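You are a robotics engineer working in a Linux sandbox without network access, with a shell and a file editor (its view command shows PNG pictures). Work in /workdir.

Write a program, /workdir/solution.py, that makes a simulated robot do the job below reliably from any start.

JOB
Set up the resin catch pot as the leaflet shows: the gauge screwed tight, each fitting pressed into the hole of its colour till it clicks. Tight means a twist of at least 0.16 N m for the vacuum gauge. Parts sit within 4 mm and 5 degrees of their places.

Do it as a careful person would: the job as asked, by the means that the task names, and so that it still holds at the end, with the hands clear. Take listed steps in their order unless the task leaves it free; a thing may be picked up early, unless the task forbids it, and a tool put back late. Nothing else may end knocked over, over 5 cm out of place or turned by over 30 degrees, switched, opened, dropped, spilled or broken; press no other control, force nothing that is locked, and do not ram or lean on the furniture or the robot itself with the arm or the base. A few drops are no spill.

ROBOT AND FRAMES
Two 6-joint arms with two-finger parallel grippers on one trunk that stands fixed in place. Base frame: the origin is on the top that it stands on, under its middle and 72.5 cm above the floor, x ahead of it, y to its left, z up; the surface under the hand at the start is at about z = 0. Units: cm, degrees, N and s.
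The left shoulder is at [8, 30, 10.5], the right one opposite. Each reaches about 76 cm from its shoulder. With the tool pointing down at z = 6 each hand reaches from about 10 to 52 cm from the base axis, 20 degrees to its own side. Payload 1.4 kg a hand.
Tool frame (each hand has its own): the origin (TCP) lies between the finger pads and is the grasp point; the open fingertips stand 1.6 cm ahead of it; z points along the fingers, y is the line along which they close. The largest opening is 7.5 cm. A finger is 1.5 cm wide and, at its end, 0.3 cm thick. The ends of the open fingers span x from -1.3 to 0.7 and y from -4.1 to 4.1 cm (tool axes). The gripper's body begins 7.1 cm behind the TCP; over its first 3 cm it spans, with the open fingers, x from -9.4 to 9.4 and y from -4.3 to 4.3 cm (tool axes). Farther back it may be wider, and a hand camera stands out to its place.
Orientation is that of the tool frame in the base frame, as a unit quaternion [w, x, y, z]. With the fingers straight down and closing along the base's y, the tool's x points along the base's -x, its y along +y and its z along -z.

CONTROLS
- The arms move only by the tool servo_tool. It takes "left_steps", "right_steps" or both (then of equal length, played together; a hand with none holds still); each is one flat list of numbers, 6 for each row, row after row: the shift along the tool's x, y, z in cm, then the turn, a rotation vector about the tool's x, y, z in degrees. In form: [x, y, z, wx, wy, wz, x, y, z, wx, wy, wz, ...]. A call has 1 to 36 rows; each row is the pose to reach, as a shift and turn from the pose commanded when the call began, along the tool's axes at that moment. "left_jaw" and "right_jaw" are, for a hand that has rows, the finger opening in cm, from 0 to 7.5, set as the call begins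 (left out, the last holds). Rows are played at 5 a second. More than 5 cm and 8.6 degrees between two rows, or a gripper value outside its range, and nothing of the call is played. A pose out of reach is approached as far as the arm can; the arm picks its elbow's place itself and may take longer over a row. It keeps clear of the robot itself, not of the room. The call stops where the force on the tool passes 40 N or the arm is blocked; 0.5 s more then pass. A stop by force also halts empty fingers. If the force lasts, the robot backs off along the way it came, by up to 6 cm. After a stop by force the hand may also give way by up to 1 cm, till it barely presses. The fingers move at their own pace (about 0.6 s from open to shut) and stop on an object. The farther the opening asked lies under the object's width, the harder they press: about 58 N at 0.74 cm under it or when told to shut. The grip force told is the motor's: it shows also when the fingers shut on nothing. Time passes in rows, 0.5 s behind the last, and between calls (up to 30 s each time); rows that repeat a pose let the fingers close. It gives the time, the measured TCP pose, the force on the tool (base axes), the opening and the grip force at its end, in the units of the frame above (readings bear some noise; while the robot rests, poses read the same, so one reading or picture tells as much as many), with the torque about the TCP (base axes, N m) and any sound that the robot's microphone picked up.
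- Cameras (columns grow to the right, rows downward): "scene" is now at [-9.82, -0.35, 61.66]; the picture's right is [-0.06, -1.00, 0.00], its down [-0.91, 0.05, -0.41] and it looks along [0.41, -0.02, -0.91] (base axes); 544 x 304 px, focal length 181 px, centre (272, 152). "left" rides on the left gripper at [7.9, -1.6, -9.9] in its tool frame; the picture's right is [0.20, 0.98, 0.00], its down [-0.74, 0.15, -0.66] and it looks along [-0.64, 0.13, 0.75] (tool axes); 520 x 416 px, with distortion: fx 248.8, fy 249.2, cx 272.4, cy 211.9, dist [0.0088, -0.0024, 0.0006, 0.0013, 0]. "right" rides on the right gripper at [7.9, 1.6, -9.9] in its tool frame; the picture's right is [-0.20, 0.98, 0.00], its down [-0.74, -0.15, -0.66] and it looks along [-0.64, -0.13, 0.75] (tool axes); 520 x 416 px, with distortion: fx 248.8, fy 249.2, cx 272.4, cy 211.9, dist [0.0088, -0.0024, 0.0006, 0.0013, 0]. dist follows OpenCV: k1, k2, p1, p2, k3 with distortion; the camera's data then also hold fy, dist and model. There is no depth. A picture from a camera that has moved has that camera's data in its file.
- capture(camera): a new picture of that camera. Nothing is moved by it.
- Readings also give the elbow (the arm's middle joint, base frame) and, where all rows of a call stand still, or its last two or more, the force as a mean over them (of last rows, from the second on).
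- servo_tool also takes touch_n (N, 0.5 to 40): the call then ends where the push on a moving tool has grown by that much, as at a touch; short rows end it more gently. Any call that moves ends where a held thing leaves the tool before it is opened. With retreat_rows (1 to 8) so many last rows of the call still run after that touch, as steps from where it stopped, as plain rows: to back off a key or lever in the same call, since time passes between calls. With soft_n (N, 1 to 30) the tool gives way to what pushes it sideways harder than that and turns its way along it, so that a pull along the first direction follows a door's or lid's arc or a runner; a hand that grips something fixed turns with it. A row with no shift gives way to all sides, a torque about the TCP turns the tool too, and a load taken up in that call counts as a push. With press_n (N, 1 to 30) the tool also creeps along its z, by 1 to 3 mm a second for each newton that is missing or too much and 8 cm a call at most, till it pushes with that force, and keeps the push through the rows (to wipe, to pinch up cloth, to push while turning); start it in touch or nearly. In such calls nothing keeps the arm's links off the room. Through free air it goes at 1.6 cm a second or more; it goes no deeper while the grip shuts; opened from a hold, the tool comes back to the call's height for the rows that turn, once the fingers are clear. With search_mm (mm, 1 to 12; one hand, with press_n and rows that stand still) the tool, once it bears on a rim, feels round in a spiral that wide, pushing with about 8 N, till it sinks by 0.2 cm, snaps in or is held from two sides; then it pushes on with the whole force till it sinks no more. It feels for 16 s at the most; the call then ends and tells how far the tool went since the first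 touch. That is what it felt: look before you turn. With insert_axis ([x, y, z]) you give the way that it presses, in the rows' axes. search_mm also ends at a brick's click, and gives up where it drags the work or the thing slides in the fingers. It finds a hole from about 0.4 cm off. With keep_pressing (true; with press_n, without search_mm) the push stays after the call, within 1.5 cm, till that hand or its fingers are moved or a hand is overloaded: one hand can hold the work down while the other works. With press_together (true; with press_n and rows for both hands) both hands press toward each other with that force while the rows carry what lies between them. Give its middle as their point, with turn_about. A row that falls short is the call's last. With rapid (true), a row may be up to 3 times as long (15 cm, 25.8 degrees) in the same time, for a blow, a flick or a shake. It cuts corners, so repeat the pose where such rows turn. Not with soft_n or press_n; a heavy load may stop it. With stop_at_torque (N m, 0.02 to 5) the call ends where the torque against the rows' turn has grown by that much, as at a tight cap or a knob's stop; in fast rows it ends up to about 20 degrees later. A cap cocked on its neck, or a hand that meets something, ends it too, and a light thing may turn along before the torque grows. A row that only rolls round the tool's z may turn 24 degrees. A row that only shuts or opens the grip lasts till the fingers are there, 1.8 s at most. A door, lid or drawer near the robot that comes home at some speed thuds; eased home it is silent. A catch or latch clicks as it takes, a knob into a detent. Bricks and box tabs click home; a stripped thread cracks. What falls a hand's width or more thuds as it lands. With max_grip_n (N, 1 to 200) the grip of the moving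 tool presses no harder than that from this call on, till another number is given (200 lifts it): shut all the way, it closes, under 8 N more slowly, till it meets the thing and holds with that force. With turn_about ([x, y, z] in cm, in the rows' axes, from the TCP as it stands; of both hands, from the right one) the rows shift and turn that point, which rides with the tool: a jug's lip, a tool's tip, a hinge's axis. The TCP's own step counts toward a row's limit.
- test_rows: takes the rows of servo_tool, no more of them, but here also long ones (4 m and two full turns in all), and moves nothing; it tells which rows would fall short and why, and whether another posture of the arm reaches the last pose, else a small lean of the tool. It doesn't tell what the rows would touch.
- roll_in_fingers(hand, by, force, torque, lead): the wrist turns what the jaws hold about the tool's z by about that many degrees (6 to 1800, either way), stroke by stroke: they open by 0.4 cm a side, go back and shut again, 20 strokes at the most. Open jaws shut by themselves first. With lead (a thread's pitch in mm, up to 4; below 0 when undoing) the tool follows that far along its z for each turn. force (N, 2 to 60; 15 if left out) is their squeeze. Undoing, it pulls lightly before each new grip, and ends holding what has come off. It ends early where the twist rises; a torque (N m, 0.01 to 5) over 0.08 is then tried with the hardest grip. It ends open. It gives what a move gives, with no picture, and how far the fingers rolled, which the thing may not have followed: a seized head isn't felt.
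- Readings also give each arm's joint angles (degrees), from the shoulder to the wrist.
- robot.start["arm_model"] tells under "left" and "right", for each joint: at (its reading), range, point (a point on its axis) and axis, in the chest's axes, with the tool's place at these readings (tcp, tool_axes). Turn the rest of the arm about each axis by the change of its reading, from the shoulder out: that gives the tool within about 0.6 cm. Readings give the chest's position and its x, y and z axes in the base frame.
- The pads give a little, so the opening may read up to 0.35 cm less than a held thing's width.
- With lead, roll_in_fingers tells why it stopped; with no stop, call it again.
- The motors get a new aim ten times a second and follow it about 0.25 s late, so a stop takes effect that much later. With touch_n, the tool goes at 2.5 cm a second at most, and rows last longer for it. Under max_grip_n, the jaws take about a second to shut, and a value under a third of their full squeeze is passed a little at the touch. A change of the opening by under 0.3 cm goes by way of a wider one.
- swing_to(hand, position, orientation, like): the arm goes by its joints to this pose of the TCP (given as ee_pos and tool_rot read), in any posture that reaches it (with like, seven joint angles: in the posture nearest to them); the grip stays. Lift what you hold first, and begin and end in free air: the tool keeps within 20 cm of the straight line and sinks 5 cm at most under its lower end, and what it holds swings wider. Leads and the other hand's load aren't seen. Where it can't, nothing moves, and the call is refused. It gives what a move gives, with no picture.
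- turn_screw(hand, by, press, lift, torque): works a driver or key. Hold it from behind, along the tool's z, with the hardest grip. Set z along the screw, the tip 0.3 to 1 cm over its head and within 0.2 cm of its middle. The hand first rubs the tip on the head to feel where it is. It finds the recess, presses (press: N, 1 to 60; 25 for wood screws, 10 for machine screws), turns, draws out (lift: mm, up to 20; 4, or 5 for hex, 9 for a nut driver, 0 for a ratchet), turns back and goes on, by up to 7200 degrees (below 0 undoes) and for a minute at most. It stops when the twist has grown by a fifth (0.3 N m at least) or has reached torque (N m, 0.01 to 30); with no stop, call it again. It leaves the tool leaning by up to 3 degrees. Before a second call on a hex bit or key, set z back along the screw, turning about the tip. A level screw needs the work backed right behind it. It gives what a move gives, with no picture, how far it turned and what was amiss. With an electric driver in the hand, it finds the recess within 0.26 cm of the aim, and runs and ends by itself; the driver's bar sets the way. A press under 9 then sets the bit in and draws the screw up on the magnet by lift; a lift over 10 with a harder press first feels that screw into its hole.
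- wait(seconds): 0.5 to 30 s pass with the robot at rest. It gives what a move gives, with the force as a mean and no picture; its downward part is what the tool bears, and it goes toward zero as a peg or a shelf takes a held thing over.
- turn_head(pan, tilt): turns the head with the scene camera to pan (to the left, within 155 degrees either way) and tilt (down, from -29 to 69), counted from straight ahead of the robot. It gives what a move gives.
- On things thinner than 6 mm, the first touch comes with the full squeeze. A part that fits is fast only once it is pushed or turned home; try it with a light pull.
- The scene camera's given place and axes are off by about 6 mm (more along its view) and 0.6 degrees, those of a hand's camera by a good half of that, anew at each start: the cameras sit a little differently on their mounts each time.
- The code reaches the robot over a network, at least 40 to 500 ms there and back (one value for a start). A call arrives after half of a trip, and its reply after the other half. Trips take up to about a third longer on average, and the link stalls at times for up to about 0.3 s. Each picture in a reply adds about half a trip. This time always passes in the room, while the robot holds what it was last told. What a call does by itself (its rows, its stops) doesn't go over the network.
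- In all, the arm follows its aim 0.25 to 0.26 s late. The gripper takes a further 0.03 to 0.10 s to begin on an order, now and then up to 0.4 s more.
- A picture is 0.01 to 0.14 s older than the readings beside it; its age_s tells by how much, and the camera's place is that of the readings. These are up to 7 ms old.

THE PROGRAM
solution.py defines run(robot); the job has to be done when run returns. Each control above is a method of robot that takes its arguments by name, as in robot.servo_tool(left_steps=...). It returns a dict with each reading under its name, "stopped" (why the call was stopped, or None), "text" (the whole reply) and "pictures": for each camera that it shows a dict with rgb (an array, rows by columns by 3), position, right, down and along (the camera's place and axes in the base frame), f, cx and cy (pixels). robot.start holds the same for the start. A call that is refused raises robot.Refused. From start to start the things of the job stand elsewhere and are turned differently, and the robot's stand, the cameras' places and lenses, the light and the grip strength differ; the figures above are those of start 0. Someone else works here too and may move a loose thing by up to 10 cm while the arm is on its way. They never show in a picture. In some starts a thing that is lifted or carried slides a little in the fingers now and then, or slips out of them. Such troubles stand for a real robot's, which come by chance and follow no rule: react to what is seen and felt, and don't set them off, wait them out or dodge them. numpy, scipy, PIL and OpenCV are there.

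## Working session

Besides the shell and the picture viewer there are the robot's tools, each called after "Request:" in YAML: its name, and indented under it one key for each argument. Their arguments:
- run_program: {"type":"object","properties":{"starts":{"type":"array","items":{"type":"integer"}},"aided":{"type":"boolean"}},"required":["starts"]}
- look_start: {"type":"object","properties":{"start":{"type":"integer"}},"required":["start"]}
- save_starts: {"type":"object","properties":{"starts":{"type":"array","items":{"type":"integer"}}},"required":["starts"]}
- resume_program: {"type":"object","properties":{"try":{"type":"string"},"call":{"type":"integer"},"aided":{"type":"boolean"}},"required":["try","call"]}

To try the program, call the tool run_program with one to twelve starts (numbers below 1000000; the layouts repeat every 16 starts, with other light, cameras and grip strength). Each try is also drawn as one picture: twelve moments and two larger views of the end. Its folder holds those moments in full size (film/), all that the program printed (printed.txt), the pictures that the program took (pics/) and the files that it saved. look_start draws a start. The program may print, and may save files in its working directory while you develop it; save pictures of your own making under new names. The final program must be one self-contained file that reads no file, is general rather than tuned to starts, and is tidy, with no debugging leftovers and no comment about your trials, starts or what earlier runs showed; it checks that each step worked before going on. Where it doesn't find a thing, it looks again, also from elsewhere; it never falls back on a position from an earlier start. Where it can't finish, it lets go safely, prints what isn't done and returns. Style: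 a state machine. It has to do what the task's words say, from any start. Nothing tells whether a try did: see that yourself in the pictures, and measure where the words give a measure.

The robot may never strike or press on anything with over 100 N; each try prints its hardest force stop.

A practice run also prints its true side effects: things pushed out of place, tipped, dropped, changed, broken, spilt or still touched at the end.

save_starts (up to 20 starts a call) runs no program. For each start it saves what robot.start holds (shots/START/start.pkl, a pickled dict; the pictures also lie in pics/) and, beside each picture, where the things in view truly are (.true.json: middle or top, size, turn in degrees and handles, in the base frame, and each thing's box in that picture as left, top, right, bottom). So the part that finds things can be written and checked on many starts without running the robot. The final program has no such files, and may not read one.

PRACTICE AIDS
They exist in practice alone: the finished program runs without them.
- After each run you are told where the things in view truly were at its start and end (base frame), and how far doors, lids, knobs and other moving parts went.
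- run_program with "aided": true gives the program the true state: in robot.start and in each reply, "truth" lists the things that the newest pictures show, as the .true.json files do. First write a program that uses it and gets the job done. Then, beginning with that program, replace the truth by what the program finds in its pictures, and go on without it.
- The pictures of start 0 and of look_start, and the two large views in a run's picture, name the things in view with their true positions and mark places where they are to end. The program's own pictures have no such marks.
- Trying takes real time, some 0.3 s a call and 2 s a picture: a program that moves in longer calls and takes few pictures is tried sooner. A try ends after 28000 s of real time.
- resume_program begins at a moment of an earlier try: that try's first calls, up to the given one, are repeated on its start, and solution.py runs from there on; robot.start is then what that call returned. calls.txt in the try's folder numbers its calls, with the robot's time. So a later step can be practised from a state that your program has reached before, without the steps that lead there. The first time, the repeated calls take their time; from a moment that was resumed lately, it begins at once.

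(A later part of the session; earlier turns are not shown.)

```bash
cd /workdir && cat src/55_bench.py src/60_plan.py
```

```text
# ---------------------------------------------------------------- what stands where

POSTS = [((0.0, 0.0), 5.0, 60.0), ((6.0, 30.0), 7.5, 16.5), ((6.0, -30.0), 7.5, 16.5)]     # mast and arm feet: place, radius, height
MAT_COLOUR = np.array([0.92, 1.0, 1.07])
SEEN, FOUND, SURE = 0.45, 0.6, 0.7        # shares of its edges by which a thing is still there, is found, and is beyond doubt


def leaflet_heights(cloud, grid):
    """The leaflet and the wall behind it as heights over the table, from the points that were seen on them."""
    cloud, heights = cloud[(cloud[:, 2] > 1.5) & (cloud[:, 0] > 35) & (np.abs(cloud[:, 1]) < 42)], np.zeros(grid.shape[:2])
    if len(cloud) < 30:
        return heights
    terms = np.column_stack([np.ones(len(cloud)), cloud[:, 1:]])
    trios = np.random.default_rng(0).integers(len(cloud), size=(300, 3))
    planes = (np.linalg.pinv(terms[trios]) @ cloud[trios, :1])[..., 0]
    agree = (np.abs(planes @ terms.T - cloud[:, 0]) < 0.5) & (planes[:, 2:] > 0.2) & (planes[:, 2:] < 1.2)
    sheet = agree[agree.sum(1).argmax()]
    if sheet.sum() >= 20:
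        foot, slant, lean = np.linalg.lstsq(terms[sheet], cloud[sheet, 0], rcond=None)[0]
        along = np.sort(cloud[sheet, 1])
        ends = np.searchsorted(along, along + 41)
        first = (ends - np.arange(len(along))).argmax()
        right, left = along[first + 1], along[ends[first] - 2]
        border = np.clip(41.3 - (left - right), 1.0, 3.0)
        rise = (grid[..., 0] + 0.4 - foot - slant * grid[..., 1]) / lean
        heights = np.clip(rise, 0, 27.5) * (grid[..., 1] > right - border) * (grid[..., 1] < left + border)
        behind = cloud[~sheet & (cloud[:, 0] > foot + 15), 0]
        if len(behind) >= 10:
            heights[grid[..., 0] > np.median(behind) - 1] = 40
    return heights


class Bench:
    """The poses of the job's things, and a map of all else that stands on the table."""
    CELL = 0.6

    def __init__(self):
        self.arms = []
        self.things, self.placed = {}, set()
        self.screwed = 0.0      # by how much the gauge has been turned in
        self.balance = {}
        self.grid = table_grid(self.CELL)
        self.heights = self.field = self.mat_ends = None

    def from_things(self, points, skip=(), most=6.0):
        """Distance of points from the nearest of the job's things."""
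        gap = np.full(points.shape[:-1], most)
        for name, pose in self.things.items():
            if name not in skip:
                shape = SHAPES[name]
                near = norm(points - pose.at(shape.middle), axis=-1) < most + np.hypot(shape.radius, shape.height / 2)
                gap[near] = np.minimum(gap[near], shape.distance(pose.local(points[near])))
        return gap

    def from_fixtures(self, points):
        """Distance of points from the mapped surroundings and the robot's own posts."""
        cells = np.moveaxis((points - self.grid[0, 0]) / self.CELL, -1, 0)
        gap = ndimage.map_coordinates(self.field, cells, order=1, mode="nearest")
        for place, radius, height in POSTS:
            gap = np.minimum(gap, np.maximum(norm(points[..., :2] - place, axis=-1) - radius, points[..., 2] - height))
        return gap

    def set_heights(self, heights):
        filled = np.arange(0, 34, self.CELL) < heights[..., None]
        outside, within = ndimage.distance_transform_edt(~filled), ndimage.distance_transform_edt(filled)
        self.heights, self.field = heights, np.where(filled, 0.5 - within, outside - 0.5) * self.CELL

    def chart_room(self, views, cloud):
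        """Takes each camera's colour cast from the mat, finds its ends, and maps the tall surroundings."""
        middle = self.grid[(np.abs(self.grid[..., 0] - 28) < 20) & (np.abs(self.grid[..., 1]) < 32)][None]
        for side in {view.side for view in views}:
            colours = [sample(view.rgb, view.project(middle))[view.frames(view.project(middle))] for view in views if view.side == side]
            colours = np.vstack(colours) + 1.0
            self.balance[side] = MAT_COLOUR / np.median(colours / colours[:, 1:2], 0)
        strips = self.grid[0, (self.bare_votes(views, 0.0)[10:80] >= 2).mean(0) > 0.45, 1]
        self.mat_ends = np.r_[strips, -30].min(), np.r_[strips, 30].max()
        unknown = (self.grid[..., 1] < self.mat_ends[0] - 3) | np.isin(self.grid[..., 1], self.grid[0, [0, -1], 1])
        self.set_heights(np.maximum(leaflet_heights(cloud, self.grid), 5.0 * unknown))

    def bare_votes(self, views, height):
        """How many views see the bare mat through each cell of the map at a height."""
        votes = 0
        for view in views:
            pixels = view.project(self.grid + height * UP)
            votes += view.frames(pixels) & (sample(cv2.erode(view.tints["bare"], np.ones((3, 3))), pixels) > 128)
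        return votes

    def chart_clutter(self, views):
        """Maps whatever else hides the bare mat from all sides."""
        solid, heights = np.ones(self.heights.shape, bool), np.zeros(self.heights.shape)
        for height in np.arange(0.0, 9.0):
            solid &= self.from_things(self.grid + height * UP) > 0.7
        for height in np.arange(1, 5) * self.CELL:
            solid = ndimage.binary_opening(solid & (ndimage.median_filter(self.bare_votes(views, height), 3) < 2), np.ones((3, 3)))
            heights[solid] = height + self.CELL / 2
        self.set_heights(np.maximum(self.heights * (self.from_things(self.grid + 2 * UP) > 1.5), heights))

    def screened(self, point, eyes, skip):
        """From which places a point is hidden by things or surroundings."""
        line = point + (eyes - point)[:, None] * np.linspace(0.1, 0.9, 15)[:, None]
        return (np.minimum(self.from_things(line, skip, 1.0), self.from_fixtures(line) + 0.5) < 0.6).any(1)

    def put(self, name, pose):
        """Notes a thing's pose; what sits on it goes along."""
        for part in self.placed:
            if SEATS[part][0] == name:
                self.put(part, pose @ self.things[name].inverse @ self.things[part])
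        self.things[name] = pose

    def home(self, name):
        support, seat = SEATS[name]
        return Pose(self.things[support].at(seat), rot_z(heading(self.things[support].R[:, 0])))

    def sits(self, name):
        miss = self.things[name].p - self.home(name).p
        return norm(miss[:2]) < 0.45 and miss[2] < 0.3 and angle_between(self.things[name].R[:, 2], UP) < 4.5

    def sunk(self, name):
        """How far a thing has to rise to be out of the pot."""
        place = self.things[name].p - self.things[POT].p
        return max(POT_RIM - place[2], 0) if norm(place[:2]) < 6 else 0.0

    def landmark(self, name):
        """What a thing is found by: a covered pot by its cover."""
        return next((part for part in (LID, SEAL) if name == POT and part in self.placed), name)

    def guesses(self, name, views, near=None):
        """Yields the ways in which a loose thing's landmark may rest, at the likeliest of the free spots first."""
        grid, mark = table_grid(FINE), self.landmark(name)
        if mark != name:
            grid[..., 2] = self.things[mark].p[2]
        elif name != POT and POT in self.things:
            top = self.things[LID].p[2] + LID_FACE if LID in self.placed else POT_RIM - 0.3 if name in (SEAL, LID) else POT_FLOOR
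            grid[norm((grid - self.things[POT].p)[..., :2], axis=-1) < 7, 2] = top
        free = ((self.from_things(grid + 1.3 * UP, {name, *self.placed} if name == POT else {name}) > 0.9) & (self.from_fixtures(grid + 2 * UP) > -1.5)
                & (grid[..., 1] > self.mat_ends[0] - 2) & (near is None or norm((grid - near)[..., :2], axis=-1) < 13))
        return guesses(mark, views, grid, free)

    def leads(self, name, views):
        """The likeliest places of a thing."""
        return [starts[0].p for starts in itertools.islice(self.guesses(name, views), 3)]

    def find(self, name, views, near=None):
        """Searches views for a thing, near a place or all over, and notes its pose; tells whether the hand cameras show it."""
        mark, found, best = self.landmark(name), None, FOUND
        for starts in itertools.islice(self.guesses(name, views, near), 5 if near is None else 3):
            close = best_views(mark, starts[0], views, 3)
            if sum(view.side is not None for view in close) >= 2:
                pose, share = identify(mark, starts, close)
                if share > best:
                    found, best = pose, share
                if share > SURE:
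                    break
        if found is None:
            return False
        if mark != name:
            found = found @ self.things[mark].inverse @ self.things[name]
        self.put(name, Pose(found.p, rot_z(label_heading(found, views) + 180)) if name == POT and mark != LID else found)
        own = SHAPES[name].distance(found.local(self.grid + np.arange(1.0, 4)[:, None, None, None] * UP)).min(0) < 0.9
        self.set_heights(self.heights * ~own)
        log("found", name, best, found.p, truly(name, found))  #DBG
        return True

    def moved(self, view):
        """The loose things that a view fails to show at their places."""
        shares = {name: fit_pose(SHAPES[name], [view], pose, resting(name, pose, 0.3), 0.6)[1][0]
                  for name, pose in self.things.items() if name not in self.placed}
        log("moved?", {name[-8:]: round(float(share), 2) for name, share in shares.items()})  #DBG
        return [name for name, share in shares.items() if share < 0.3]
# ---------------------------------------------------------------- keeping clear

def hand_spheres(side, width):
    """Spheres (x, y, z in the tool frame, radius) that fill the fingers, their rails, the motor and the camera."""
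    spheres = []
    for z in (1.47, 1.0, 0.5, 0.0, -0.6, -1.3, -2.2, -3.2, -4.6, -6.0):
        radius = np.interp(z, FINGER_Z, FINGER_THICK) / 2
        back, front = np.interp(z + radius / 2, FINGER_Z, FINGER_BACK) + 0.8 * radius, FINGER_FRONT - radius
        for x in np.linspace(back, front, 2 + int((front - back) / (0.6 + 2 * radius))):
            spheres += [(x, sign * (width / 2 + radius), z, radius) for sign in (-1, 1)]
    rail = max(2.8, width / 2 + 0.9)
    spheres += [(x, y, -7.1, 1.9) for x in (-7.6, -4.4, -1.1) for y in np.linspace(-rail, rail, 4)]
    spheres += [(-4.4, 0, z, 3.4) for z in (-11, -14, -17)]
    spheres += [(x, -0.2 * SIDE[side] * x, z, radius) for x, z, radius in ((0.5, -12, 1.4), (3, -12, 1.4), (5.5, -11.8, 1.5), (8.6, -10.8, 2.0))]
    return np.array(spheres)


def clearances(arm, q, width, skip=(), load=None):
    """For a stack of joint readings, how far each sphere of the hand, the wrist, the forearm and a load is from all else."""
    tool = arm.errors.tool(q, 0.0)
    _, places, axes = chain(arm.side, q + arm.errors.values[0])
    spheres = hand_spheres(arm.side, width)
    if load:
        hull = load.pose.p + SHAPES[load.name].hull @ load.pose.R.T
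        spheres = np.vstack([spheres, np.column_stack([hull, np.zeros(len(hull))])])
    links = ([places[:, 4] + out * axes[:, 4] for out in (4, 7)] + [places[:, 3] + 4 * axes[:, 4]]
             + [places[:, 3] + share * (places[:, 2] - places[:, 3]) for share in (0, 0.2, 0.4)])
    centres = np.concatenate([tool.p[:, None] + spheres[:, :3] @ tool.R.transpose(0, 2, 1), np.stack(links, 1)], 1)
    gap = np.minimum(arm.bench.from_things(centres, skip, 8.0), arm.bench.from_fixtures(centres))
    for share, radius in ((0.0, 9.0), (0.3, 5.5), (0.5, 5.5), (0.7, 5.5)):
        upper_arm = places[:, 1] + share * (places[:, 2] - places[:, 1])
        gap[:, :len(spheres)] = np.minimum(gap, norm(centres - upper_arm[:, None], axis=-1) - radius)[:, :len(spheres)]
    for other in arm.bench.arms:
        if other is not arm:
            limbs = KDTree(other.limbs(other.mirror * PARKED))
            gap = np.minimum(gap, limbs.query(centres, distance_upper_bound=15)[0] - 6.0)
    return np.minimum(gap, centres[..., 2]) - np.r_[spheres[:, 3], [3.6] * len(links)]


def route(arm, goal, width):
    """Joint readings through which an arm gets to a goal, as short a way as leaves it room."""
    def room(path):
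        return clearances(arm, path, width, [arm.load.name] if arm.load else [], arm.load).min(1)

    start, random = arm.q, np.random.default_rng(0)
    ends = room(np.array([start, goal])) - 0.3
    rise = np.array([0, -0.6, -0.6, 0, 0, 0])
    ways = [[]] + [[start + first * rise, goal + second * rise] for first in (0, 6, 12, 20, 30) for second in (0, 6, 12, 20, 30)]
    for spread in np.linspace(4, 40, 120):
        ways.append([start + share * (goal - start) + spread * (rise + random.normal(0, 0.6, 6)) for share in np.sort(random.random(2))])
    ways = [np.array([start, *way, goal]) for way in ways if all(joint_room(q) > 0 for q in way)]
    best = None
    for way in sorted(ways, key=lambda way: norm(np.diff(way, axis=0), axis=1).sum()):
        path = between(way, 2.0)
        tool, places, _ = chain(arm.side, path)
        wanted = np.minimum(ends[0] + 0.3 * norm(tool.p - tool.p[0], axis=1), ends[1] + 0.3 * norm(tool.p - tool.p[-1], axis=1))
        spare = min((room(path) - np.minimum(wanted, 3.0)).min(), norm((places[:, 4] - arm.base)[:, :2], axis=1).min() - 9.5)
        if best is None or spare > best[0]:
            best = spare, way
        if spare >= 0:
            break
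    log("route", arm.side, best[0], len(best[1]), ends)  #DBG
    if best[0] < -1.5:
        raise Setback(f"the {arm.side} arm has no clear way")
    return best[1][1:]


# ---------------------------------------------------------------- choosing how to take a thing

@dataclass
class Handling:
    """How a thing is held and put in its place."""
    heights: tuple          # of the hold on its axis; any but the first is for taking it from below
    width: float            # of the thing at these heights
    opening: float
    force: float
    weight: float
    depth: float            # by which it sinks into its place
    slack: float = 0.0      # by which it may stay above its place under a light push
    aside: tuple = (0.0,)   # where its axis may lie along the line on which the fingers close
    laid: tuple = ()        # its tilt when it is let go lying, and when it has come to rest


HANDLING = {
    CUP: Handling((5.4,), 5.6, WIDE, 5.0, 0.1, 7.7, laid=(88, 84.3)),
    SEAL: Handling((0.9,), 1.14, 3.2, 20.0, 0.3, 0.8, 0.15, aside=(-6.55, 6.55)),
    LID: Handling((2.95,), 2.6, 4.8, 200.0, 2.0, 0.7),
    GAUGE: Handling((3.85,), 4.38, 6.6, 200.0, 0.7, 0.6, laid=(102, 60)),
    VALVE: Handling((2.8, 2.4), 2.22, 4.4, 200.0, 0.1, 1.15, 0.5, laid=(102, 90)),
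    RED_TAIL: Handling((3.55, 0.5), 1.06, 3.8, 200.0, 0.1, 1.15, 0.5, laid=(90, 90)),
    BLUE_TAIL: Handling((3.55, 0.5), 1.06, 3.8, 200.0, 0.1, 1.15, 0.5, laid=(90, 90)),
}
BITES = {0.0: (0.0, 0, 0.3), 0.3: (0.0, 0, 0.85), 0.8: (0.2, 0, 1.25)}      # cost: point of the tool frame at the hold
SPINS = Pose(np.zeros((24, 3)), rot_z(np.arange(24) * 15.0))
EASY_LEAN = 15.0            # puts the wrist straight above the hold
RELAY_COST = 4.0
RELEASE = 1.1               # by which the fingers open to let go


@dataclass
class Transfer:
    """One carry: the tool's pose in the thing's frame, where the thing was and where it is put."""
    arm: Arm
    grasp: Pose
    origin: Pose
    goal: Pose
    final: bool


def grasps(name):
    """All ways to hold a thing but for the spin round its axis: tool poses in its frame, their leans and their costs."""
    handling = HANDLING[name]
    leans, costs, asides, heights = np.array(list(itertools.product(np.arange(-180, 180, 2.5), BITES, handling.aside, handling.heights))).T
    bites = np.array([BITES[cost] for cost in costs]) + np.outer(asides, [0, 1, 0])
    holds = Pose(np.outer(heights, UP), attitude(0.0, leans)) @ Pose(-bites, np.eye(3))
    spheres = hand_spheres("left", handling.width + 0.6)
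    gaps = SHAPES[name].distance(holds.p[:, None] + spheres[:, :3] @ holds.R.transpose(0, 2, 1)) - spheres[:, 3]
    clear = (gaps.min(1) > 0.15) & ((heights == heights[0]) | (np.abs(leans) > 100))
    return holds[clear], leans[clear], costs[clear]


def hover_height(name, pose, tool):
    """How far above its hold the fingers are well clear of a thing."""
    return (pose.p + SHAPES[name].hull @ pose.R.T)[:, 2].max() + 4.0 - tool.p[..., 2]


def awkwardness(arm, name, pose, holds, width, rise=None, leeway=0.0):
    """For holds (rows) and spins (columns), how hard it is to come down on a thing so; infinite where it can't be done."""
    tools = pose @ SPINS[None] @ holds[:, None]
    cost = np.full(tools.p.shape[:2], np.inf)
    able = (tools.R[..., 2, 2] < -0.45) & (np.abs(tools.R[..., 2, 1]) < 0.3 + 0.25 * leeway)
    able[able] = joint_room(inverse(arm.side, tools[able])) > -3
    if not able.any():
        return cost
    low = tools[able]
    high = low.shifted(np.outer(hover_height(name, pose, low) if rise is None else rise, UP))
    q, q_high = arm.errors.readings_for(low), arm.errors.readings_for(high)
    joints = np.minimum(joint_room(q), joint_room(q_high))
    good = ((joints > 3 - 2 * leeway) & (norm((low.at(LINKS[5]) - arm.base)[:, :2], axis=1) > 11 - leeway)
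            & (np.minimum(q, q_high)[:, 2] > STRETCHED - 3 * leeway))
    able[able] = good
    if not able.any():
        return cost
    q, q_high, joints = q[good], q_high[good], joints[good]
    gaps = np.minimum(clearances(arm, q, width, [name]), clearances(arm, (q + q_high) / 2, width, [name]))
    tips = np.count_nonzero(hand_spheres(arm.side, width)[:, 2] > -1)
    near, far = gaps[:, :tips].min(1), gaps[:, tips:].min(1)
    cost[able] = np.where((near > 0.15 - 0.3 * leeway) & (far > 0.3 - 0.3 * leeway),
                          0.1 / np.maximum(near, 0.1) + 1.5 / np.clip(far, 0.1, 3) + 4 / joints
                          + (q[:, 5] / 130) ** 2 + 3 * np.abs(low.R[good, 2, 1]) + np.maximum(-25 - q[:, 2], 0) / (20 if rise is None else 3)
                          + (2 if rise is None else 4) * arm.bench.screened(pose.at(SHAPES[name].middle), low[good].at(arm.mount.p), [name, POT]),
                          np.inf)
    return cost


def relay_spots(bench, name, count=3):
    """The freest places of the table that both arms reach."""
    grid = bench.grid[::2, ::2].reshape(-1, 3)
    room = np.minimum(bench.from_things(grid + 0.5 * UP, [name], 14.0), bench.from_fixtures(grid))
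    reach = np.max([norm((grid - arm_base(side))[:, :2], axis=1) for side in SIDE], 0)
    worth = np.where(room > SHAPES[name].radius + 1.5, room - np.maximum(reach - 44, 0) - np.maximum(20 - grid[:, 0], 0), -np.inf)
    for _ in range(count):
        if worth.max() > -np.inf:
            spot = grid[worth.argmax()]
            worth[norm(grid - spot, axis=1) < 7] = -np.inf
            yield spot


def seats_back(bench, name, origin):
    """Poses on the table in which a thing can be left as it was found."""
    level_with_table = origin.shifted(-(origin.p + SHAPES[name].hull @ origin.R.T)[:, 2].min() * UP)
    seats = [origin] + [level_with_table.shifted((spot - origin.p) * [1, 1, 0]) for spot in relay_spots(bench, name)]
    return [seat for seat in seats if norm((seat.p - bench.things[POT].p)[:2]) > SHAPES[POT].radius]


def plan_transfer(bench, name, failed, leeway=0.0):
    """The next carry of a thing: straight to its place, or to a spot where it can be taken up in a better way.

    Holds are shunned that are like those of the failed carries.
    """
    shape, handling, arms, home = SHAPES[name], HANDLING[name], bench.arms, bench.home(name)
    holds, leans, hold_costs = grasps(name)

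    def tables(pose, width=handling.opening, rise=None):
        return np.array([awkwardness(arm, name, pose, holds, width, rise, leeway) for arm in arms])

    def carry(take, put):
        return take + (put if name == LID else put.min(2, keepdims=True)) + hold_costs[:, None]

    here = tables(bench.things[name])
    for transfer in failed:
        likeness = ((bench.things[name] @ SPINS[None] @ holds[:, None]).R * (transfer.origin @ transfer.grasp).R).sum((2, 3))
        here[arms.index(transfer.arm)] += 1.0 + 3.0 * (likeness > 2.8)
    there = tables(home, handling.width + RELEASE, handling.depth + 2.8) + (((leans - EASY_LEAN) / 10) ** 2)[:, None]
    choices = [(carry(here, there), home)]
    for spot in relay_spots(bench, name):
        if min(costs.min() for costs, _ in choices) < 8:
            break
        for yaw in (0.0, 90.0, 180.0, 270.0) if name == LID else (0.0,):
            stood = shape.rest(spot, 0.0, yaw)
            standing = tables(stood)
            onward = RELAY_COST + carry(standing, there).min()
            choices.append((carry(here, standing) + onward, stood))
        if handling.laid and choices[-1][0].min() > 30:
            for yaw in np.arange(0.0, 360, 30):
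                laid, lying = shape.rest(spot, handling.laid[0], yaw), tables(shape.rest(spot, handling.laid[1], yaw))
                rest = min(carry(lying, there).min(), carry(lying, standing).min() + onward)
                choices.append((carry(here, tables(laid)) + RELAY_COST + rest, laid))
    costs, goal = min(choices, key=lambda choice: choice[0].min())
    if np.isinf(costs.min()):
        if not leeway:
            return plan_transfer(bench, name, failed, 1.0)
        raise Setback(f"there is no way to take the {name}")
    side, hold, spin = np.unravel_index(costs.argmin(), costs.shape)
    log("plan", name, arms[side].side, "lean", leans[hold], "bite", hold_costs[hold], "cost", costs.min(), "home" if goal is home else (goal.p.round(), goal.R[:, 2]))  #DBG
    return Transfer(arms[side], SPINS[spin] @ holds[hold], bench.things[name], goal, goal is home)


def vantages(bench, point, count, skip):
    """An arm and its joint readings for several looks at a point, from well above the table and from sides far apart."""
    yaws, pitches, distances = np.array(list(itertools.product(np.arange(0.0, 360, 20), (-10, 10, 25, 40), (14, 19)))).T
    axes = attitude(yaws, pitches)
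    tools = Pose(point - distances[:, None] * axes[..., 2], axes)
    for arm in sorted(bench.arms, key=lambda arm: abs(norm((point - arm.base)[:2]) - 33)):
        q = arm.errors.readings_for(tools)
        good = (joint_room(q) > 4) & (q[:, 2] > STRETCHED) & (norm((tools.at(LINKS[5]) - arm.base)[:, :2], axis=1) > 12)
        if good.any():
            good[good] = clearances(arm, q[good], WIDE).min(1) > 3
        if good.any():
            q, eyes = q[good], tools[good].at(arm.mount.p)
            worth = -0.02 * norm(q - arm.q, axis=1) - 0.3 * distances[good] - 20 * bench.screened(point + UP, eyes, skip)
            for _ in range(count):
                best = worth.argmax()
                worth -= np.maximum(20 - norm(eyes - eyes[best], axis=1), 0)
                yield arm, q[best]
            return
```

```bash
cd /workdir && cat src/65_skills.py
```

```text
# ---------------------------------------------------------------- taking and putting

def sight(bench, name, views, reach=0.8, weight=None):
    """Brings the pose of a resting thing up to date."""
    known = bench.things[name]
    attempts = [(views, reach, 0)] + [(views[:1], 2 * reach, yaw) for yaw in ((0, -20, 20, -40) if name == LID else (0,))]
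    for used, span, yaw in attempts:
        prior = known.turned(rot_z(yaw), known.p)
        pose, shares = fit_pose(SHAPES[name], used, prior, resting(name, prior, span / 3) if weight is None else weight, span)
        log("sight", name, pose.p - known.p, turn_of(pose.R @ known.R.T), shares, truly(name, pose))  #DBG
        if not shares[0] < SEEN:
            bench.put(name, pose)
            return pose
    raise Lost(name)


def holds_well(arm):
    """Whether the fingers stand as far apart as the held thing is wide."""
    width = HANDLING[arm.load.name].width
    return abs(arm.width + 0.15 - width) < 0.35 + 0.12 * width


def check_load(arm):
    """Looks how the held thing sits between the fingers; gives the view."""
    name = arm.load.name
    if arm.width < 0.4:
        arm.lose_load()
    if not holds_well(arm):
        raise Setback(f"the {name} has shifted in the fingers")
    view = arm.look()
    prior, closing = view.tool @ arm.load.pose, view.tool.R[:, 1]
    squash = np.eye(3) + (name == CUP) * ((arm.width + 0.15) / HANDLING[CUP].width - 1) * np.outer(closing, closing)
    slips = [(0.0, 0), (0.6, 0)] + (name == LID) * [(0.6, -8), (0.6, 8)]
    fits = [fit_pose(SHAPES[name], [view], prior, pinched(name, view.tool, prior), 0.5, Pose(prior.p - slid * UP, rot_z(yaw) @ prior.R), squash)
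            for slid, yaw in slips]
    pose, shares = max(fits, key=lambda fit: fit[1][0] - 0.1 * norm(fit[0].p - prior.p))
    log("in hand", name, pose.p - prior.p, turn_of(view.tool.R.T @ pose.R @ arm.load.pose.R.T), shares, arm.width, truly(name, pose))  #DBG
    _KEEP.setdefault("held", []).append((len(_REC), name, arm.load.pose.p, arm.load.pose.R))  #DBG
    arm.load.pose, arm.bench.things[name] = view.tool.inverse @ pose, pose
    return view


def grip(arm, load):
    """Shuts the fingers on a resting thing, and opens them again if they haven't got it."""
    handling = HANDLING[load.name]
    arm.set_jaw(0.0, handling.force)
    arm.load = load
    log("grip", arm.width, arm.squeeze)  #DBG
    if not holds_well(arm):
        arm.load = None
        arm.set_jaw(handling.opening)
        raise Setback(f"the fingers have missed the {load.name}")


def take(arm, name, grasp):
    """Comes down on a thing, with a fresh look on the way, and grips it."""
    bench = arm.bench
    rise = hover_height(name, bench.things[name], bench.things[name] @ grasp) * UP
    arm.travel((bench.things[name] @ grasp).shifted(rise), HANDLING[name].opening)
    above = arm.look()
    goal = sight(bench, name, [above]) @ grasp
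    arm.move(goal.shifted(rise - 1.8 * UP), 1.0)
    arm.settle(goal.shifted(rise - 1.8 * UP), within=(0.3, 0.3, 1.0), tries=2)
    arm.move(goal.shifted(0.15 * UP), 0.8)
    goal = sight(bench, name, [arm.look(), above], 0.4) @ grasp
    if arm.settle(goal, within=0.17, tries=4) > 0.45:
        raise Setback(f"the fingers do not get round the {name}")
    tool = arm.pose
    grip(arm, Load(name, (tool.inverse @ bench.things[name]).shifted(-tool.local(goal.p) * [0, 1, 0])))


def best_spin(arm, seat, rise):
    """The turn about its axis with which the held thing is easiest to bring down on a seat."""
    name = arm.load.name
    costs = awkwardness(arm, name, seat, arm.load.pose.inverse[None], HANDLING[name].width + RELEASE, rise, 1.0)[0]
    if name != LID and np.isinf(costs.min()):
        raise Setback(f"the {name} is held too awkwardly")
    return SPINS[0 if name == LID else costs.argmin()]


def let_go(arm):
    """Takes the push off and opens the fingers just clear of the thing."""
    load = arm.load
    with suppress(Setback):
        arm.relax()
    arm.load = None
    if load.name not in arm.bench.placed:
        arm.bench.put(load.name, arm.pose @ load.pose)
    arm.set_jaw(max(HANDLING[load.name].width, arm.width) + RELEASE)


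def set_down(arm, seat):
    """Puts the held thing on the table."""
    name, seat = arm.load.name, seat @ best_spin(arm, seat, 3.0)

    def above(height):
        return (seat @ arm.load.pose.inverse).shifted(height * UP)

    arm.travel(above(3.0))
    arm.move(above(1.4), 0.7)
    if holds_well(arm):
        check_load(arm)
    ready = arm.before_dip(above(-0.2), 0.7)
    arm.move(ready.shifted(0.1 * UP), 0.4)
    arm.settle(ready, arm.load.pose.p, 0.3, 3)
    arm.dip(arm.pose.p[2] - above(0.0).p[2])
    arm.dip(0.4, 0.5 + HANDLING[name].weight)
    let_go(arm)
    arm.lift(5.0)


def lower(arm):
    """Takes the held thing straight down till it meets what lies below, and lets it go there."""
    pose, depth = arm.pose, 0.0
    while True:
        q = arm.errors.readings_for(pose.shifted(-(depth + 0.25) * UP))
        if joint_room(q) < 0.5 or clearances(arm, q[None], arm.width, [arm.load.name], arm.load).min() < 0:
            break
        depth += 0.25
    with suppress(Setback):
        arm.move(pose.shifted(-depth * UP), 0.6)
    if arm.load:
        let_go(arm)
    arm.lift(5.0)


def beside(arm, pose):
    """A pose next to one over the pot, on the roomier side, in which the held lid does not hide the seal."""
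    def room(pose):
        q = arm.errors.readings_for(pose)
        return -9.0 if joint_room(q) < 2 else clearances(arm, q[None], arm.width, [POT, SEAL, LID], arm.load).min()

    return max((pose.shifted(side * level(heading(pose.R[:, 1]))) for side in (-7.0, 7.0)), key=room)


def insert(arm):
    """Lowers the held thing into its seat with a light push; where it stays on the edge it is tried anew.

    The camera judges least well how far off the seat is. An error in that shows as a wrong height of
    a part that stands on the edge, and is allowed for in the next try.
    """
    bench, name = arm.bench, arm.load.name
    handling, support = HANDLING[name], SEATS[name][0]
    spin, entry = best_spin(arm, bench.home(name), handling.depth + 2.8), min(handling.depth, 1.12)

    def above(height):
        return (bench.home(name) @ spin @ arm.load.pose.inverse).shifted(height * UP)

    hover = above(handling.depth + 2.8)
    arm.travel(beside(arm, hover) if name == LID else hover)
    first = check_load(arm)
    sight(bench, support, [first])
    arm.move(above(handling.depth + 0.8), 0.6)
    second = check_load(arm)
    sight(bench, support, [second, first], 0.4)
    ray, error = bench.home(name).p + entry * UP - second.pose.p, 0.0
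    for trial in (0.0, 0.0, 0.0, 0.18, -0.18, 0.36, -0.36):
        ready = arm.before_dip(above(0.4 * entry), 0.6 * entry + 0.55).shifted((trial - error) * level(heading(ray)))
        if np.any(np.array(arm.pose.gap(ready)) > (1.0, 2.5)):
            arm.move(ready.shifted(0.2 * UP), 0.8)
        arm.settle(ready, arm.load.pose.p)
        arm.dip(arm.pose.p[2] - above(handling.slack).p[2])
        for push in (5.0, 11.0) if name in HOLES else (1.5 + handling.weight,):
            arm.dip(0.3, push)
            if arm.clicked:
                log("down", name, "click", relative(name, bench))  #DBG
                return
            sight(bench, support, [check_load(arm), first], 0.4)
            miss = bench.things[name].p - bench.home(name).p
            log("down", name, miss, arm.force, relative(name, bench))  #DBG
            if miss[2] < handling.slack + 0.27 and norm(miss[:2]) < 0.7:
                return
            if miss[2] > entry - 0.15:
                break
        if support == LID:
            error = np.clip(0.8 * (miss[2] - entry) * norm(ray[:2]) / -ray[2], -0.4, 0.4)
        arm.relax()
        arm.dip(miss[2] - entry - 0.6)
    raise Setback(f"the {name} does not go into its place")


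def press_in(arm):
    """Pushes the held fitting ever harder till it clicks, as long as it stays upright."""
    start = arm.pose
    for force in range(8, 27, 3):
        if arm.clicked or norm((arm.pose.p - start.p)[:2]) > 0.45:
            break
        arm.press(force)
        log("press", force, arm.pose.p - start.p, arm.force, relative(arm.load.name, arm.bench))  #DBG


# ---------------------------------------------------------------- turning the gauge

TIGHT = 0.4                 # N m, well over what is asked, since the twist is felt through the wrist's friction
THREAD_TURN, THREAD_DEPTH = 1080.0, 0.4


class Wrench:
    """A hand round the gauge's body that turns it stroke by stroke; angles count anticlockwise from above."""

    def __init__(self, bench):
        holds, leans, costs = grasps(GAUGE)
        choices = []
        for arm, lean in itertools.product(bench.arms, (15, 20, 25, 30, 35)):
            hold = holds[np.argmin(np.abs(leans - lean) + costs)]
            able = np.isfinite(awkwardness(arm, GAUGE, bench.things[GAUGE], hold[None], HANDLING[GAUGE].opening, 0.5)[0])
            room = ndimage.distance_transform_cdt(np.tile(able, 3))[len(able):-len(able)]
            choices.append((min(room.max(), 6) - lean / 8, arm, SPINS[room.argmax()] @ hold, 15.0 * min(room.max() - 1, 5)))
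        _, self.arm, self.hold, self.half_stroke = max(choices, key=lambda choice: choice[0])
        self.bench, self.axis, self.angle = bench, bench.things[GAUGE], 0.0
        self.lags = []
        log("wrench", self.arm.side, self.half_stroke, angle_between(self.hold.R[:, 2], -UP))  #DBG
        if self.half_stroke < 20:
            raise Setback("no hand has room to turn the gauge")

    def at(self, angles):
        return self.axis @ Pose(np.zeros(3), rot_z(angles)) @ self.hold

    def look(self):
        """Notes where lid and gauge are; gives how far the gauge is down its thread and the turn that the lid lacks."""
        bench, view = self.bench, self.arm.look()
        lid = sight(bench, LID, [view], 1.2)
        bench.put(GAUGE, bench.home(GAUGE).shifted(-THREAD_DEPTH * np.clip(bench.screwed / THREAD_TURN, 0, 1) * UP))
        self.axis = Pose(sight(bench, GAUGE, [view], 0.6, ON_ITS_AXIS).p, self.axis.R)
        return bench.home(GAUGE).p[2] - self.axis.p[2], turn_of(bench.home(LID).R @ lid.R.T)[2]

    def come_down(self):
        self.arm.travel(self.at(0.0).shifted(4.5 * UP), HANDLING[GAUGE].opening)
        self.look()
        self.arm.move(self.at(0.0), 1.0)

    def swing(self, end, push=0.0):
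        angles, self.angle = np.linspace(self.angle, end, 4 + int(abs(end - self.angle) / 7))[1:], end
        self.arm.follow(self.arm.errors.readings_for(self.at(angles)), push)

    def take_hold(self, angle):
        self.swing(angle)
        self.arm.settle(self.at(angle), within=(0.12, 0.12, 0.3), tries=3)
        grip(self.arm, Load(GAUGE, self.hold.inverse))

    def turn(self, by, push):
        """Turns the gauge, taking a new hold at the end of a stroke; gives the twist (N m) beyond that of free running."""
        arm, way = self.arm, np.sign(by)
        if arm.load and abs(self.angle + by) > self.half_stroke + 1:
            let_go(self.arm)
        if not arm.load:
            self.take_hold(-way * self.half_stroke)
        if arm.push != push:
            arm.press(push)
        self.swing(self.angle + by, push)
        self.lags.append(way * (arm.aim - arm.q)[5])
        log("turn", self.angle, STIFFNESS[5] * self.lags[-1], arm.torque[2], arm.force[2], relative(GAUGE, self.bench), true_now(POT)[2])  #DBG
        return STIFFNESS[5] * (self.lags[-1] - np.median(self.lags + [1.0] * 3))

    def tighten(self):
        """Turns the gauge home, in ever shorter steps and bearing down ever harder, so that the lid stays put."""
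        bench, twist = self.bench, 0.0
        while twist < TIGHT:
            if bench.screwed > 1.4 * THREAD_TURN:
                let_go(self.arm)
                bench.placed.remove(GAUGE)
                bench.screwed = 0.0
                raise Setback("the gauge's thread does not take")
            if twist > 0.15 or 0 <= bench.screwed - THREAD_TURN < 60:
                step, push = 2.5, 22.0
            elif bench.screwed > 0.92 * THREAD_TURN:
                step, push = 7.0, 18.0
            else:
                step, push = 25.0, 12.0
            twist = self.turn(-step, push)
            bench.screwed += step
        let_go(self.arm)

    def undo(self):
        while self.bench.screwed > -50:
            self.turn(25, 12.0)
            self.bench.screwed -= 25
        self.bench.screwed = 0.0
        let_go(self.arm)

    def turn_lid(self, by):
        """Turns the lid by the tight gauge, with its weight taken off the seal."""
        by = np.clip(by, -2 * self.half_stroke, 2 * self.half_stroke)
        self.take_hold(-by / 2)
        self.arm.dip(-0.16, -HANDLING[LID].weight)
        self.swing(by / 2, self.arm.push)
        let_go(self.arm)
        self.bench.put(LID, self.bench.things[LID].turned(rot_z(by), self.axis.p))
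```

```bash
cd /workdir && cat src/70_job.py; cat dev/hooks.py
```

```text
# ---------------------------------------------------------------- the job

STEPS = [CUP, SEAL, LID, GAUGE, VALVE, BLUE_TAIL, RED_TAIL]
TRIES = 8
RAISED = np.array([0.0, -5, 3, -23, 0, 0])
SURVEY = np.array([[-35, -37, 42, -37, 35, -57], [-25, 11, -7, -11, 21, -72], [53, -22, 25, -9, -17, -85],
                   [51, -4, 21, -8, 21, -58], [51, 32, -53, -11, -18, -72], [84, -9, 24, -54, -22, -6],
                   [102, -31, 36, -20, -44, 23], [45, 34, -47, -18, 27, 80], [38, 36, -37, -24, 24, 92],
                   [-20, 15, -7, -6, 9, 83], [-9, -37, 22, -27, -13, 57]], float)


class Job:
    """The state machine: each state is a method that gives the next one."""

    def __init__(self, robot):
        self.robot, self.bench = robot, Bench()
        self.arms = [Arm(robot, side, self.bench) for side in SIDE]
        self.done, self.missing = set(), []
        self.tries, self.failed = Counter(), {name: [] for name in STEPS}
        self.step = self.transfer = self.trouble = self.head = None

    def run(self):
        state = self.survey
        while state:
            log("STATE", state.__name__, self.step)  #DBG
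            try:
                state = state()
            except (Setback, self.robot.Refused) as trouble:
                log("SETBACK", trouble)  #DBG
                self.trouble, state = trouble, self.recover

    def park(self, but=None):
        """Takes the arms out of the way."""
        for arm in self.arms:
            if arm is not but and not arm.parked:
                arm.travel(PARKED * arm.mirror)

    def overview(self):
        view = View(self.robot.capture(camera="scene")["pictures"]["scene"], self.bench)
        view.pose = self.head or view.pose
        return view

    def looks_at(self, point, count, skip=()):
        views = []
        for arm, q in vantages(self.bench, point, count, skip):
            self.park(but=arm)
            arm.travel(q, WIDE)
            views.append(arm.look())
        return views

    def survey(self):
        """Looks over the table with both hands, calibrates arms and cameras, and finds the things."""
        bench, views = self.bench, []
        self.robot.turn_head(pan=0, tilt=55)
        for arm in self.arms:
            arm.sweep(RAISED, jaw=0.3)
            arm.fix_aim()
        for arm in self.arms:
            for q in SURVEY * arm.mirror:
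                arm.sweep(q)
                views.append(arm.look())
            arm.sweep(PARKED * arm.mirror)
        views.append(self.overview())
        bench.chart_room(views, Calibration(views, self.arms).solve())
        self.head = views[-1].pose
        self.missing = [name for name in MARKS if not bench.find(name, views)]
        bench.chart_clutter(views)
        surveyed(self)  #DBG
        return self.choose

    def choose(self):
        """Checks that all is where it was, and takes up the first step that isn't done."""
        self.transfer = None
        self.step = next((name for name in STEPS if name not in self.done and (name not in HOLES or self.tries[name] < TRIES)), None)
        if self.step is None or self.tries[self.step] >= TRIES:
            return self.finish
        self.missing += self.bench.moved(self.overview())
        if self.missing:
            return self.search
        return self.screw if self.step == GAUGE and GAUGE in self.bench.placed else self.pick

    def search(self):
        """Looks closely for a thing: where the head seems to see it, where it was, and at last all over the mat."""
        bench = self.bench
        self.missing = [POT if name in bench.placed else name for name in self.missing]
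        name = self.missing[0]
        self.park()
        views, visited = [self.overview()], []
        last = [bench.things[name].p * [1, 1, 0]] if name in bench.things else []
        spots = [lead for lead in bench.leads(name, views) if not last or norm((lead - last[0])[:2]) < 16][:1] + last
        further = [np.array([x, y, 0.0]) for x in (22, 44) for y in np.linspace(*bench.mat_ends, 9)[1::2]]
        while spots or further:
            spot = (spots or further).pop(0)
            if all(norm(spot - before) > 5 for before in visited):
                visited.append(spot)
                views += self.looks_at(spot, 2, [name])
                if bench.find(name, views, spot):
                    self.missing = [other for other in self.missing if other != name]
                    return self.choose
                spots += bench.leads(name, views)[:2]
        return self.do_without

    def do_without(self):
        """Gives a thing up once it has twice been searched for in vain."""
        name = self.missing[0]
        self.tries[name] += TRIES / 2
        if self.tries[name] >= TRIES:
            print(f"The {name} cannot be found.")
            self.missing = [other for other in self.missing if other != name]
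            if name == POT:
                return self.finish
            self.bench.things.pop(name, None)
        return self.choose

    def pick(self):
        name, bench = self.step, self.bench
        self.transfer = plan_transfer(bench, name, self.failed[name])
        arm = self.transfer.arm
        arm.clicked = False
        self.park(but=arm)
        take(arm, name, self.transfer.grasp)
        arm.lift(3.0 + bench.sunk(name))
        check_load(arm)
        return self.place if self.transfer.final else self.relay

    def relay(self):
        """Puts the thing down where it can be taken in a better way."""
        arm, goal = self.transfer.arm, self.transfer.goal
        set_down(arm, goal)
        self.tries[self.step] += 0.5
        if goal.R[2, 2] > 0.9:
            self.bench.put(self.step, goal)
            sight(self.bench, self.step, [arm.look()])
        else:
            self.missing.append(self.step)
        return self.choose

    def place(self):
        insert(self.transfer.arm)
        return self.press if self.step in HOLES else self.release

    def press(self):
        """Presses a fitting home. One that doesn't click is left to right itself, to be drawn out and put in anew."""
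        name, bench, arm = self.step, self.bench, self.transfer.arm
        press_in(arm)
        let_go(arm)
        bench.put(name, bench.home(name).shifted(0.2 * UP))
        if not arm.clicked:
            raise Setback(f"the {name} does not click")
        self.note_placed()
        arm.lift(5.0)
        sight(bench, LID, [arm.look()])
        return self.choose

    def release(self):
        """Lets go of a part and looks whether it sits."""
        name, bench, arm = self.step, self.bench, self.transfer.arm
        let_go(arm)
        bench.put(name, bench.home(name))
        arm.lift(5.0)
        view = arm.look()
        if name == GAUGE:
            sight(bench, LID, [view])
            bench.put(name, bench.home(name))
        sight(bench, name, [view], 0.8, firmness((0.05, 0.05, 0.4), (0.3, 0.3, 10 if name == LID else 0.01)))
        log("placed", name, bench.things[name].p - bench.home(name).p, angle_between(bench.things[name].R[:, 2], UP), relative(name, bench))  #DBG
        if not bench.sits(name):
            raise Setback(f"the {name} does not sit in its place")
        self.note_placed()
        return self.choose

    def note_placed(self):
        name, bench = self.step, self.bench
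        if name in HOLES:
            bench.put(name, bench.home(name))
        bench.placed.add(name)
        if name != GAUGE:
            self.done.add(name)

    def screw(self):
        """Screws the gauge down till it is tight, and turns the lid back if it has gone along."""
        bench = self.bench
        wrench = Wrench(bench)
        self.park(but=wrench.arm)
        wrench.come_down()
        for more in (True, True, False):
            wrench.tighten()
            sunk, skew = wrench.look()
            log("skew", skew, sunk, bench.screwed, relative(LID, bench))  #DBG
            if bench.screwed < THREAD_TURN / 2 and sunk < THREAD_DEPTH / 2:
                wrench.undo()
                raise Setback("the gauge jams before it is down")
            if abs(skew) < 2.0 or not more:
                break
            wrench.turn_lid(skew)
        wrench.arm.lift(5.0)
        self.done.add(GAUGE)
        return self.choose

    def recover(self):
        """Frees the hands after a setback, so that the step can be tried again."""
        self.tries[self.step] += 1
        if self.step in HOLES and self.transfer and self.transfer.arm.clicked:
            self.note_placed()
        if isinstance(self.trouble, Lost):
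            self.missing.insert(0, self.trouble.name)
        elif self.transfer:
            self.failed[self.step].append(self.transfer)
        for arm in self.arms:
            self.free(arm)
        if self.head:
            return self.choose
        return self.survey if self.tries[None] < 3 else self.finish

    def free(self, arm):
        """Leaves what a hand holds in its place or where it came from, and takes the hand up into free air."""
        def anyway():
            return suppress(Setback, self.robot.Refused)

        bench = self.bench
        if arm.load or not arm.parked:
            with anyway():
                if arm.load and arm.load.name in bench.placed:
                    let_go(arm)
                arm.relax()
            with anyway():
                arm.lift(5.0 + (bench.sunk(arm.load.name) if arm.load else 0.0))
        with anyway():
            if not arm.aim_known:
                arm.fix_aim()
        if arm.load:
            self.missing.append(arm.load.name)
            for seat in seats_back(bench, arm.load.name, self.transfer.origin):
                with anyway():
                    if arm.load:
                        set_down(arm, seat)
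        with anyway():
            if arm.load:
                lower(arm)

    def finish(self):
        """Takes the hands clear and tells what isn't done."""
        for arm in self.arms:
            with suppress(Setback, self.robot.Refused):
                if not arm.parked:
                    arm.travel(PARKED * arm.mirror)
        for name in STEPS:
            if name not in self.done:
                print(f"Not done: the {name}.")


def run(robot):
    Job(robot).run()
import pickle as _pk, builtins as _bi, traceback as _tb
np.set_printoptions(precision=2,suppress=True,linewidth=220)
_REC=[]; _T=[0.0]; _LOGF=['log.txt']; _KEEP={}
def log(*a):
    with open(_LOGF[0],'a') as f: _bi.print(f'[{len(_REC)} {_T[0]:.0f}s]',*[round(float(x),2) if isinstance(x,(float,np.floating)) else x for x in a],file=f)
def print(*a): log('PRINT',*a)
class _Spy:
    def __init__(s,r): s._r=r; s.start=r.start; s.Refused=r.Refused
    def __getattr__(s,n):
        f=getattr(s._r,n)
        def g(**k):
            try: d=f(**k)
            except s.Refused as e: _REC.append((n,k,str(e))); log('REFUSED',n,e); raise
            _REC.append((n,k,d)); _T[0]=d.get('time_s',_T[0])
            ex=[l for l in d['text'].splitlines() if not l.startswith(('time_s','left_','right_','chest','head pan','taken','left joints allow','right joints allow'))]
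            if ex or d['stopped']: log('REPLY',n,d['stopped'],ex)
            return d
        return g
def truth_of(d,name): return [t for t in d.get('truth',[]) if t['name']==name]
_run=run
def run(robot):
    try: _run(_Spy(robot))
    except Exception as e: log("CRASH",_tb.format_exc()); _bi.print("CRASH",repr(e)[:100])
    finally:
        _pk.dump((robot.start,_REC),open('rec.pkl','wb')); _pk.dump(_KEEP,open('keep.pkl','wb'))
_FR=[1,0]
def true_now(name,near=None):
    "newest truth of a thing: centre in my frame, tilt, yaw"
    for n,k,d in _REC[::-1]:
        L=[] if isinstance(d,str) else truth_of(d,'hose tail' if 'tail' in name else name)
        if L:
            C=[(lambda z:np.array([z.real,z.imag,t['centre'][2]]))(_FR[0]*(t['centre'][0]+1j*t['centre'][1])+_FR[1]) for t in L]
            i=0 if near is None else int(np.argmin([norm(c-near) for c in C]))
            return C[i],L[i]['tilt'],L[i]['yaw']+np.degrees(np.angle(_FR[0]))
def truly(name,pose):
    m=pose.at(SHAPES[name].middle); t=true_now(name,m)
    return '' if t is None else '| true-mine %s tilt %d/%.0f'%(t[0]-m,t[1],angle_between(pose.R[:,2],UP))
def relative(name,b):
    sup,seat=(POT,8.38*UP) if name==LID else SEATS[name]; t=true_now(name,b.things[name].p); u=true_now(sup)
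    if t is None or u is None: return ''
    o=u[0]-(4.3 if sup==POT else 1.65)*UP+rot_z(u[2]+90)@seat
    return '| TRUE %s tilt %d yaw %d sup %d'%(t[0]-o-SHAPES[name].middle,t[1],wrapped(t[2]-u[2]),u[2])
def _start():
    import os; return os.getcwd().split('start')[-1].split('_')[0]
def surveyed(job):
    b=job.bench; A=[];B=[]
    for n in (POT,CUP,SEAL,LID,GAUGE,VALVE):
        t=true_now(n)
        if t and n in b.things:
            m=b.things[n].at(SHAPES[n].middle)
            if norm(m-t[0])<3.5: A.append(t[0][0]+1j*t[0][1]); B.append(m[0]+1j*m[1])
    if len(A)>2: A=np.array(A);B=np.array(B); r=np.vdot(A-A.mean(),B-B.mean()); r/=abs(r); _FR[:]=r,B.mean()-r*A.mean()
    _KEEP.update(values=[a.errors.values for a in job.arms],balance=b.balance,heights=b.heights,ends=b.mat_ends,frame=list(_FR),head=(job.head.p,job.head.R),things={n:(p.p,p.R) for n,p in b.things.items()})
    _pk.dump(_KEEP,open(f'/workdir/cache/k{_start()}.pkl','wb'))
def cached_survey(job):
    import os; f=f'/workdir/cache/k{_start()}.pkl'
    if not os.path.exists(f): return _survey(job)
    K=_pk.load(open(f,'rb')); K.pop('lag',0); _KEEP.update(K); b=job.bench; _FR[:]=K['frame']
    job.robot.turn_head(pan=0,tilt=55)
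    for a in job.arms: a.sweep(RAISED,jaw=.3); a.fix_aim(); a.sweep(PARKED*a.mirror)
    for a,v in zip(job.arms,K['values']): a.errors.values=v
    b.balance=K['balance']; b.mat_ends=K['ends']; b.set_heights(K['heights']); b.things={n:Pose(*p) for n,p in K['things'].items()}; job.head=Pose(*K['head'])
    job.missing=[n for n in MARKS if n not in b.things]
    return job.choose
_survey=Job.survey
if 'CACHED' in globals(): Job.survey=cached_survey
```

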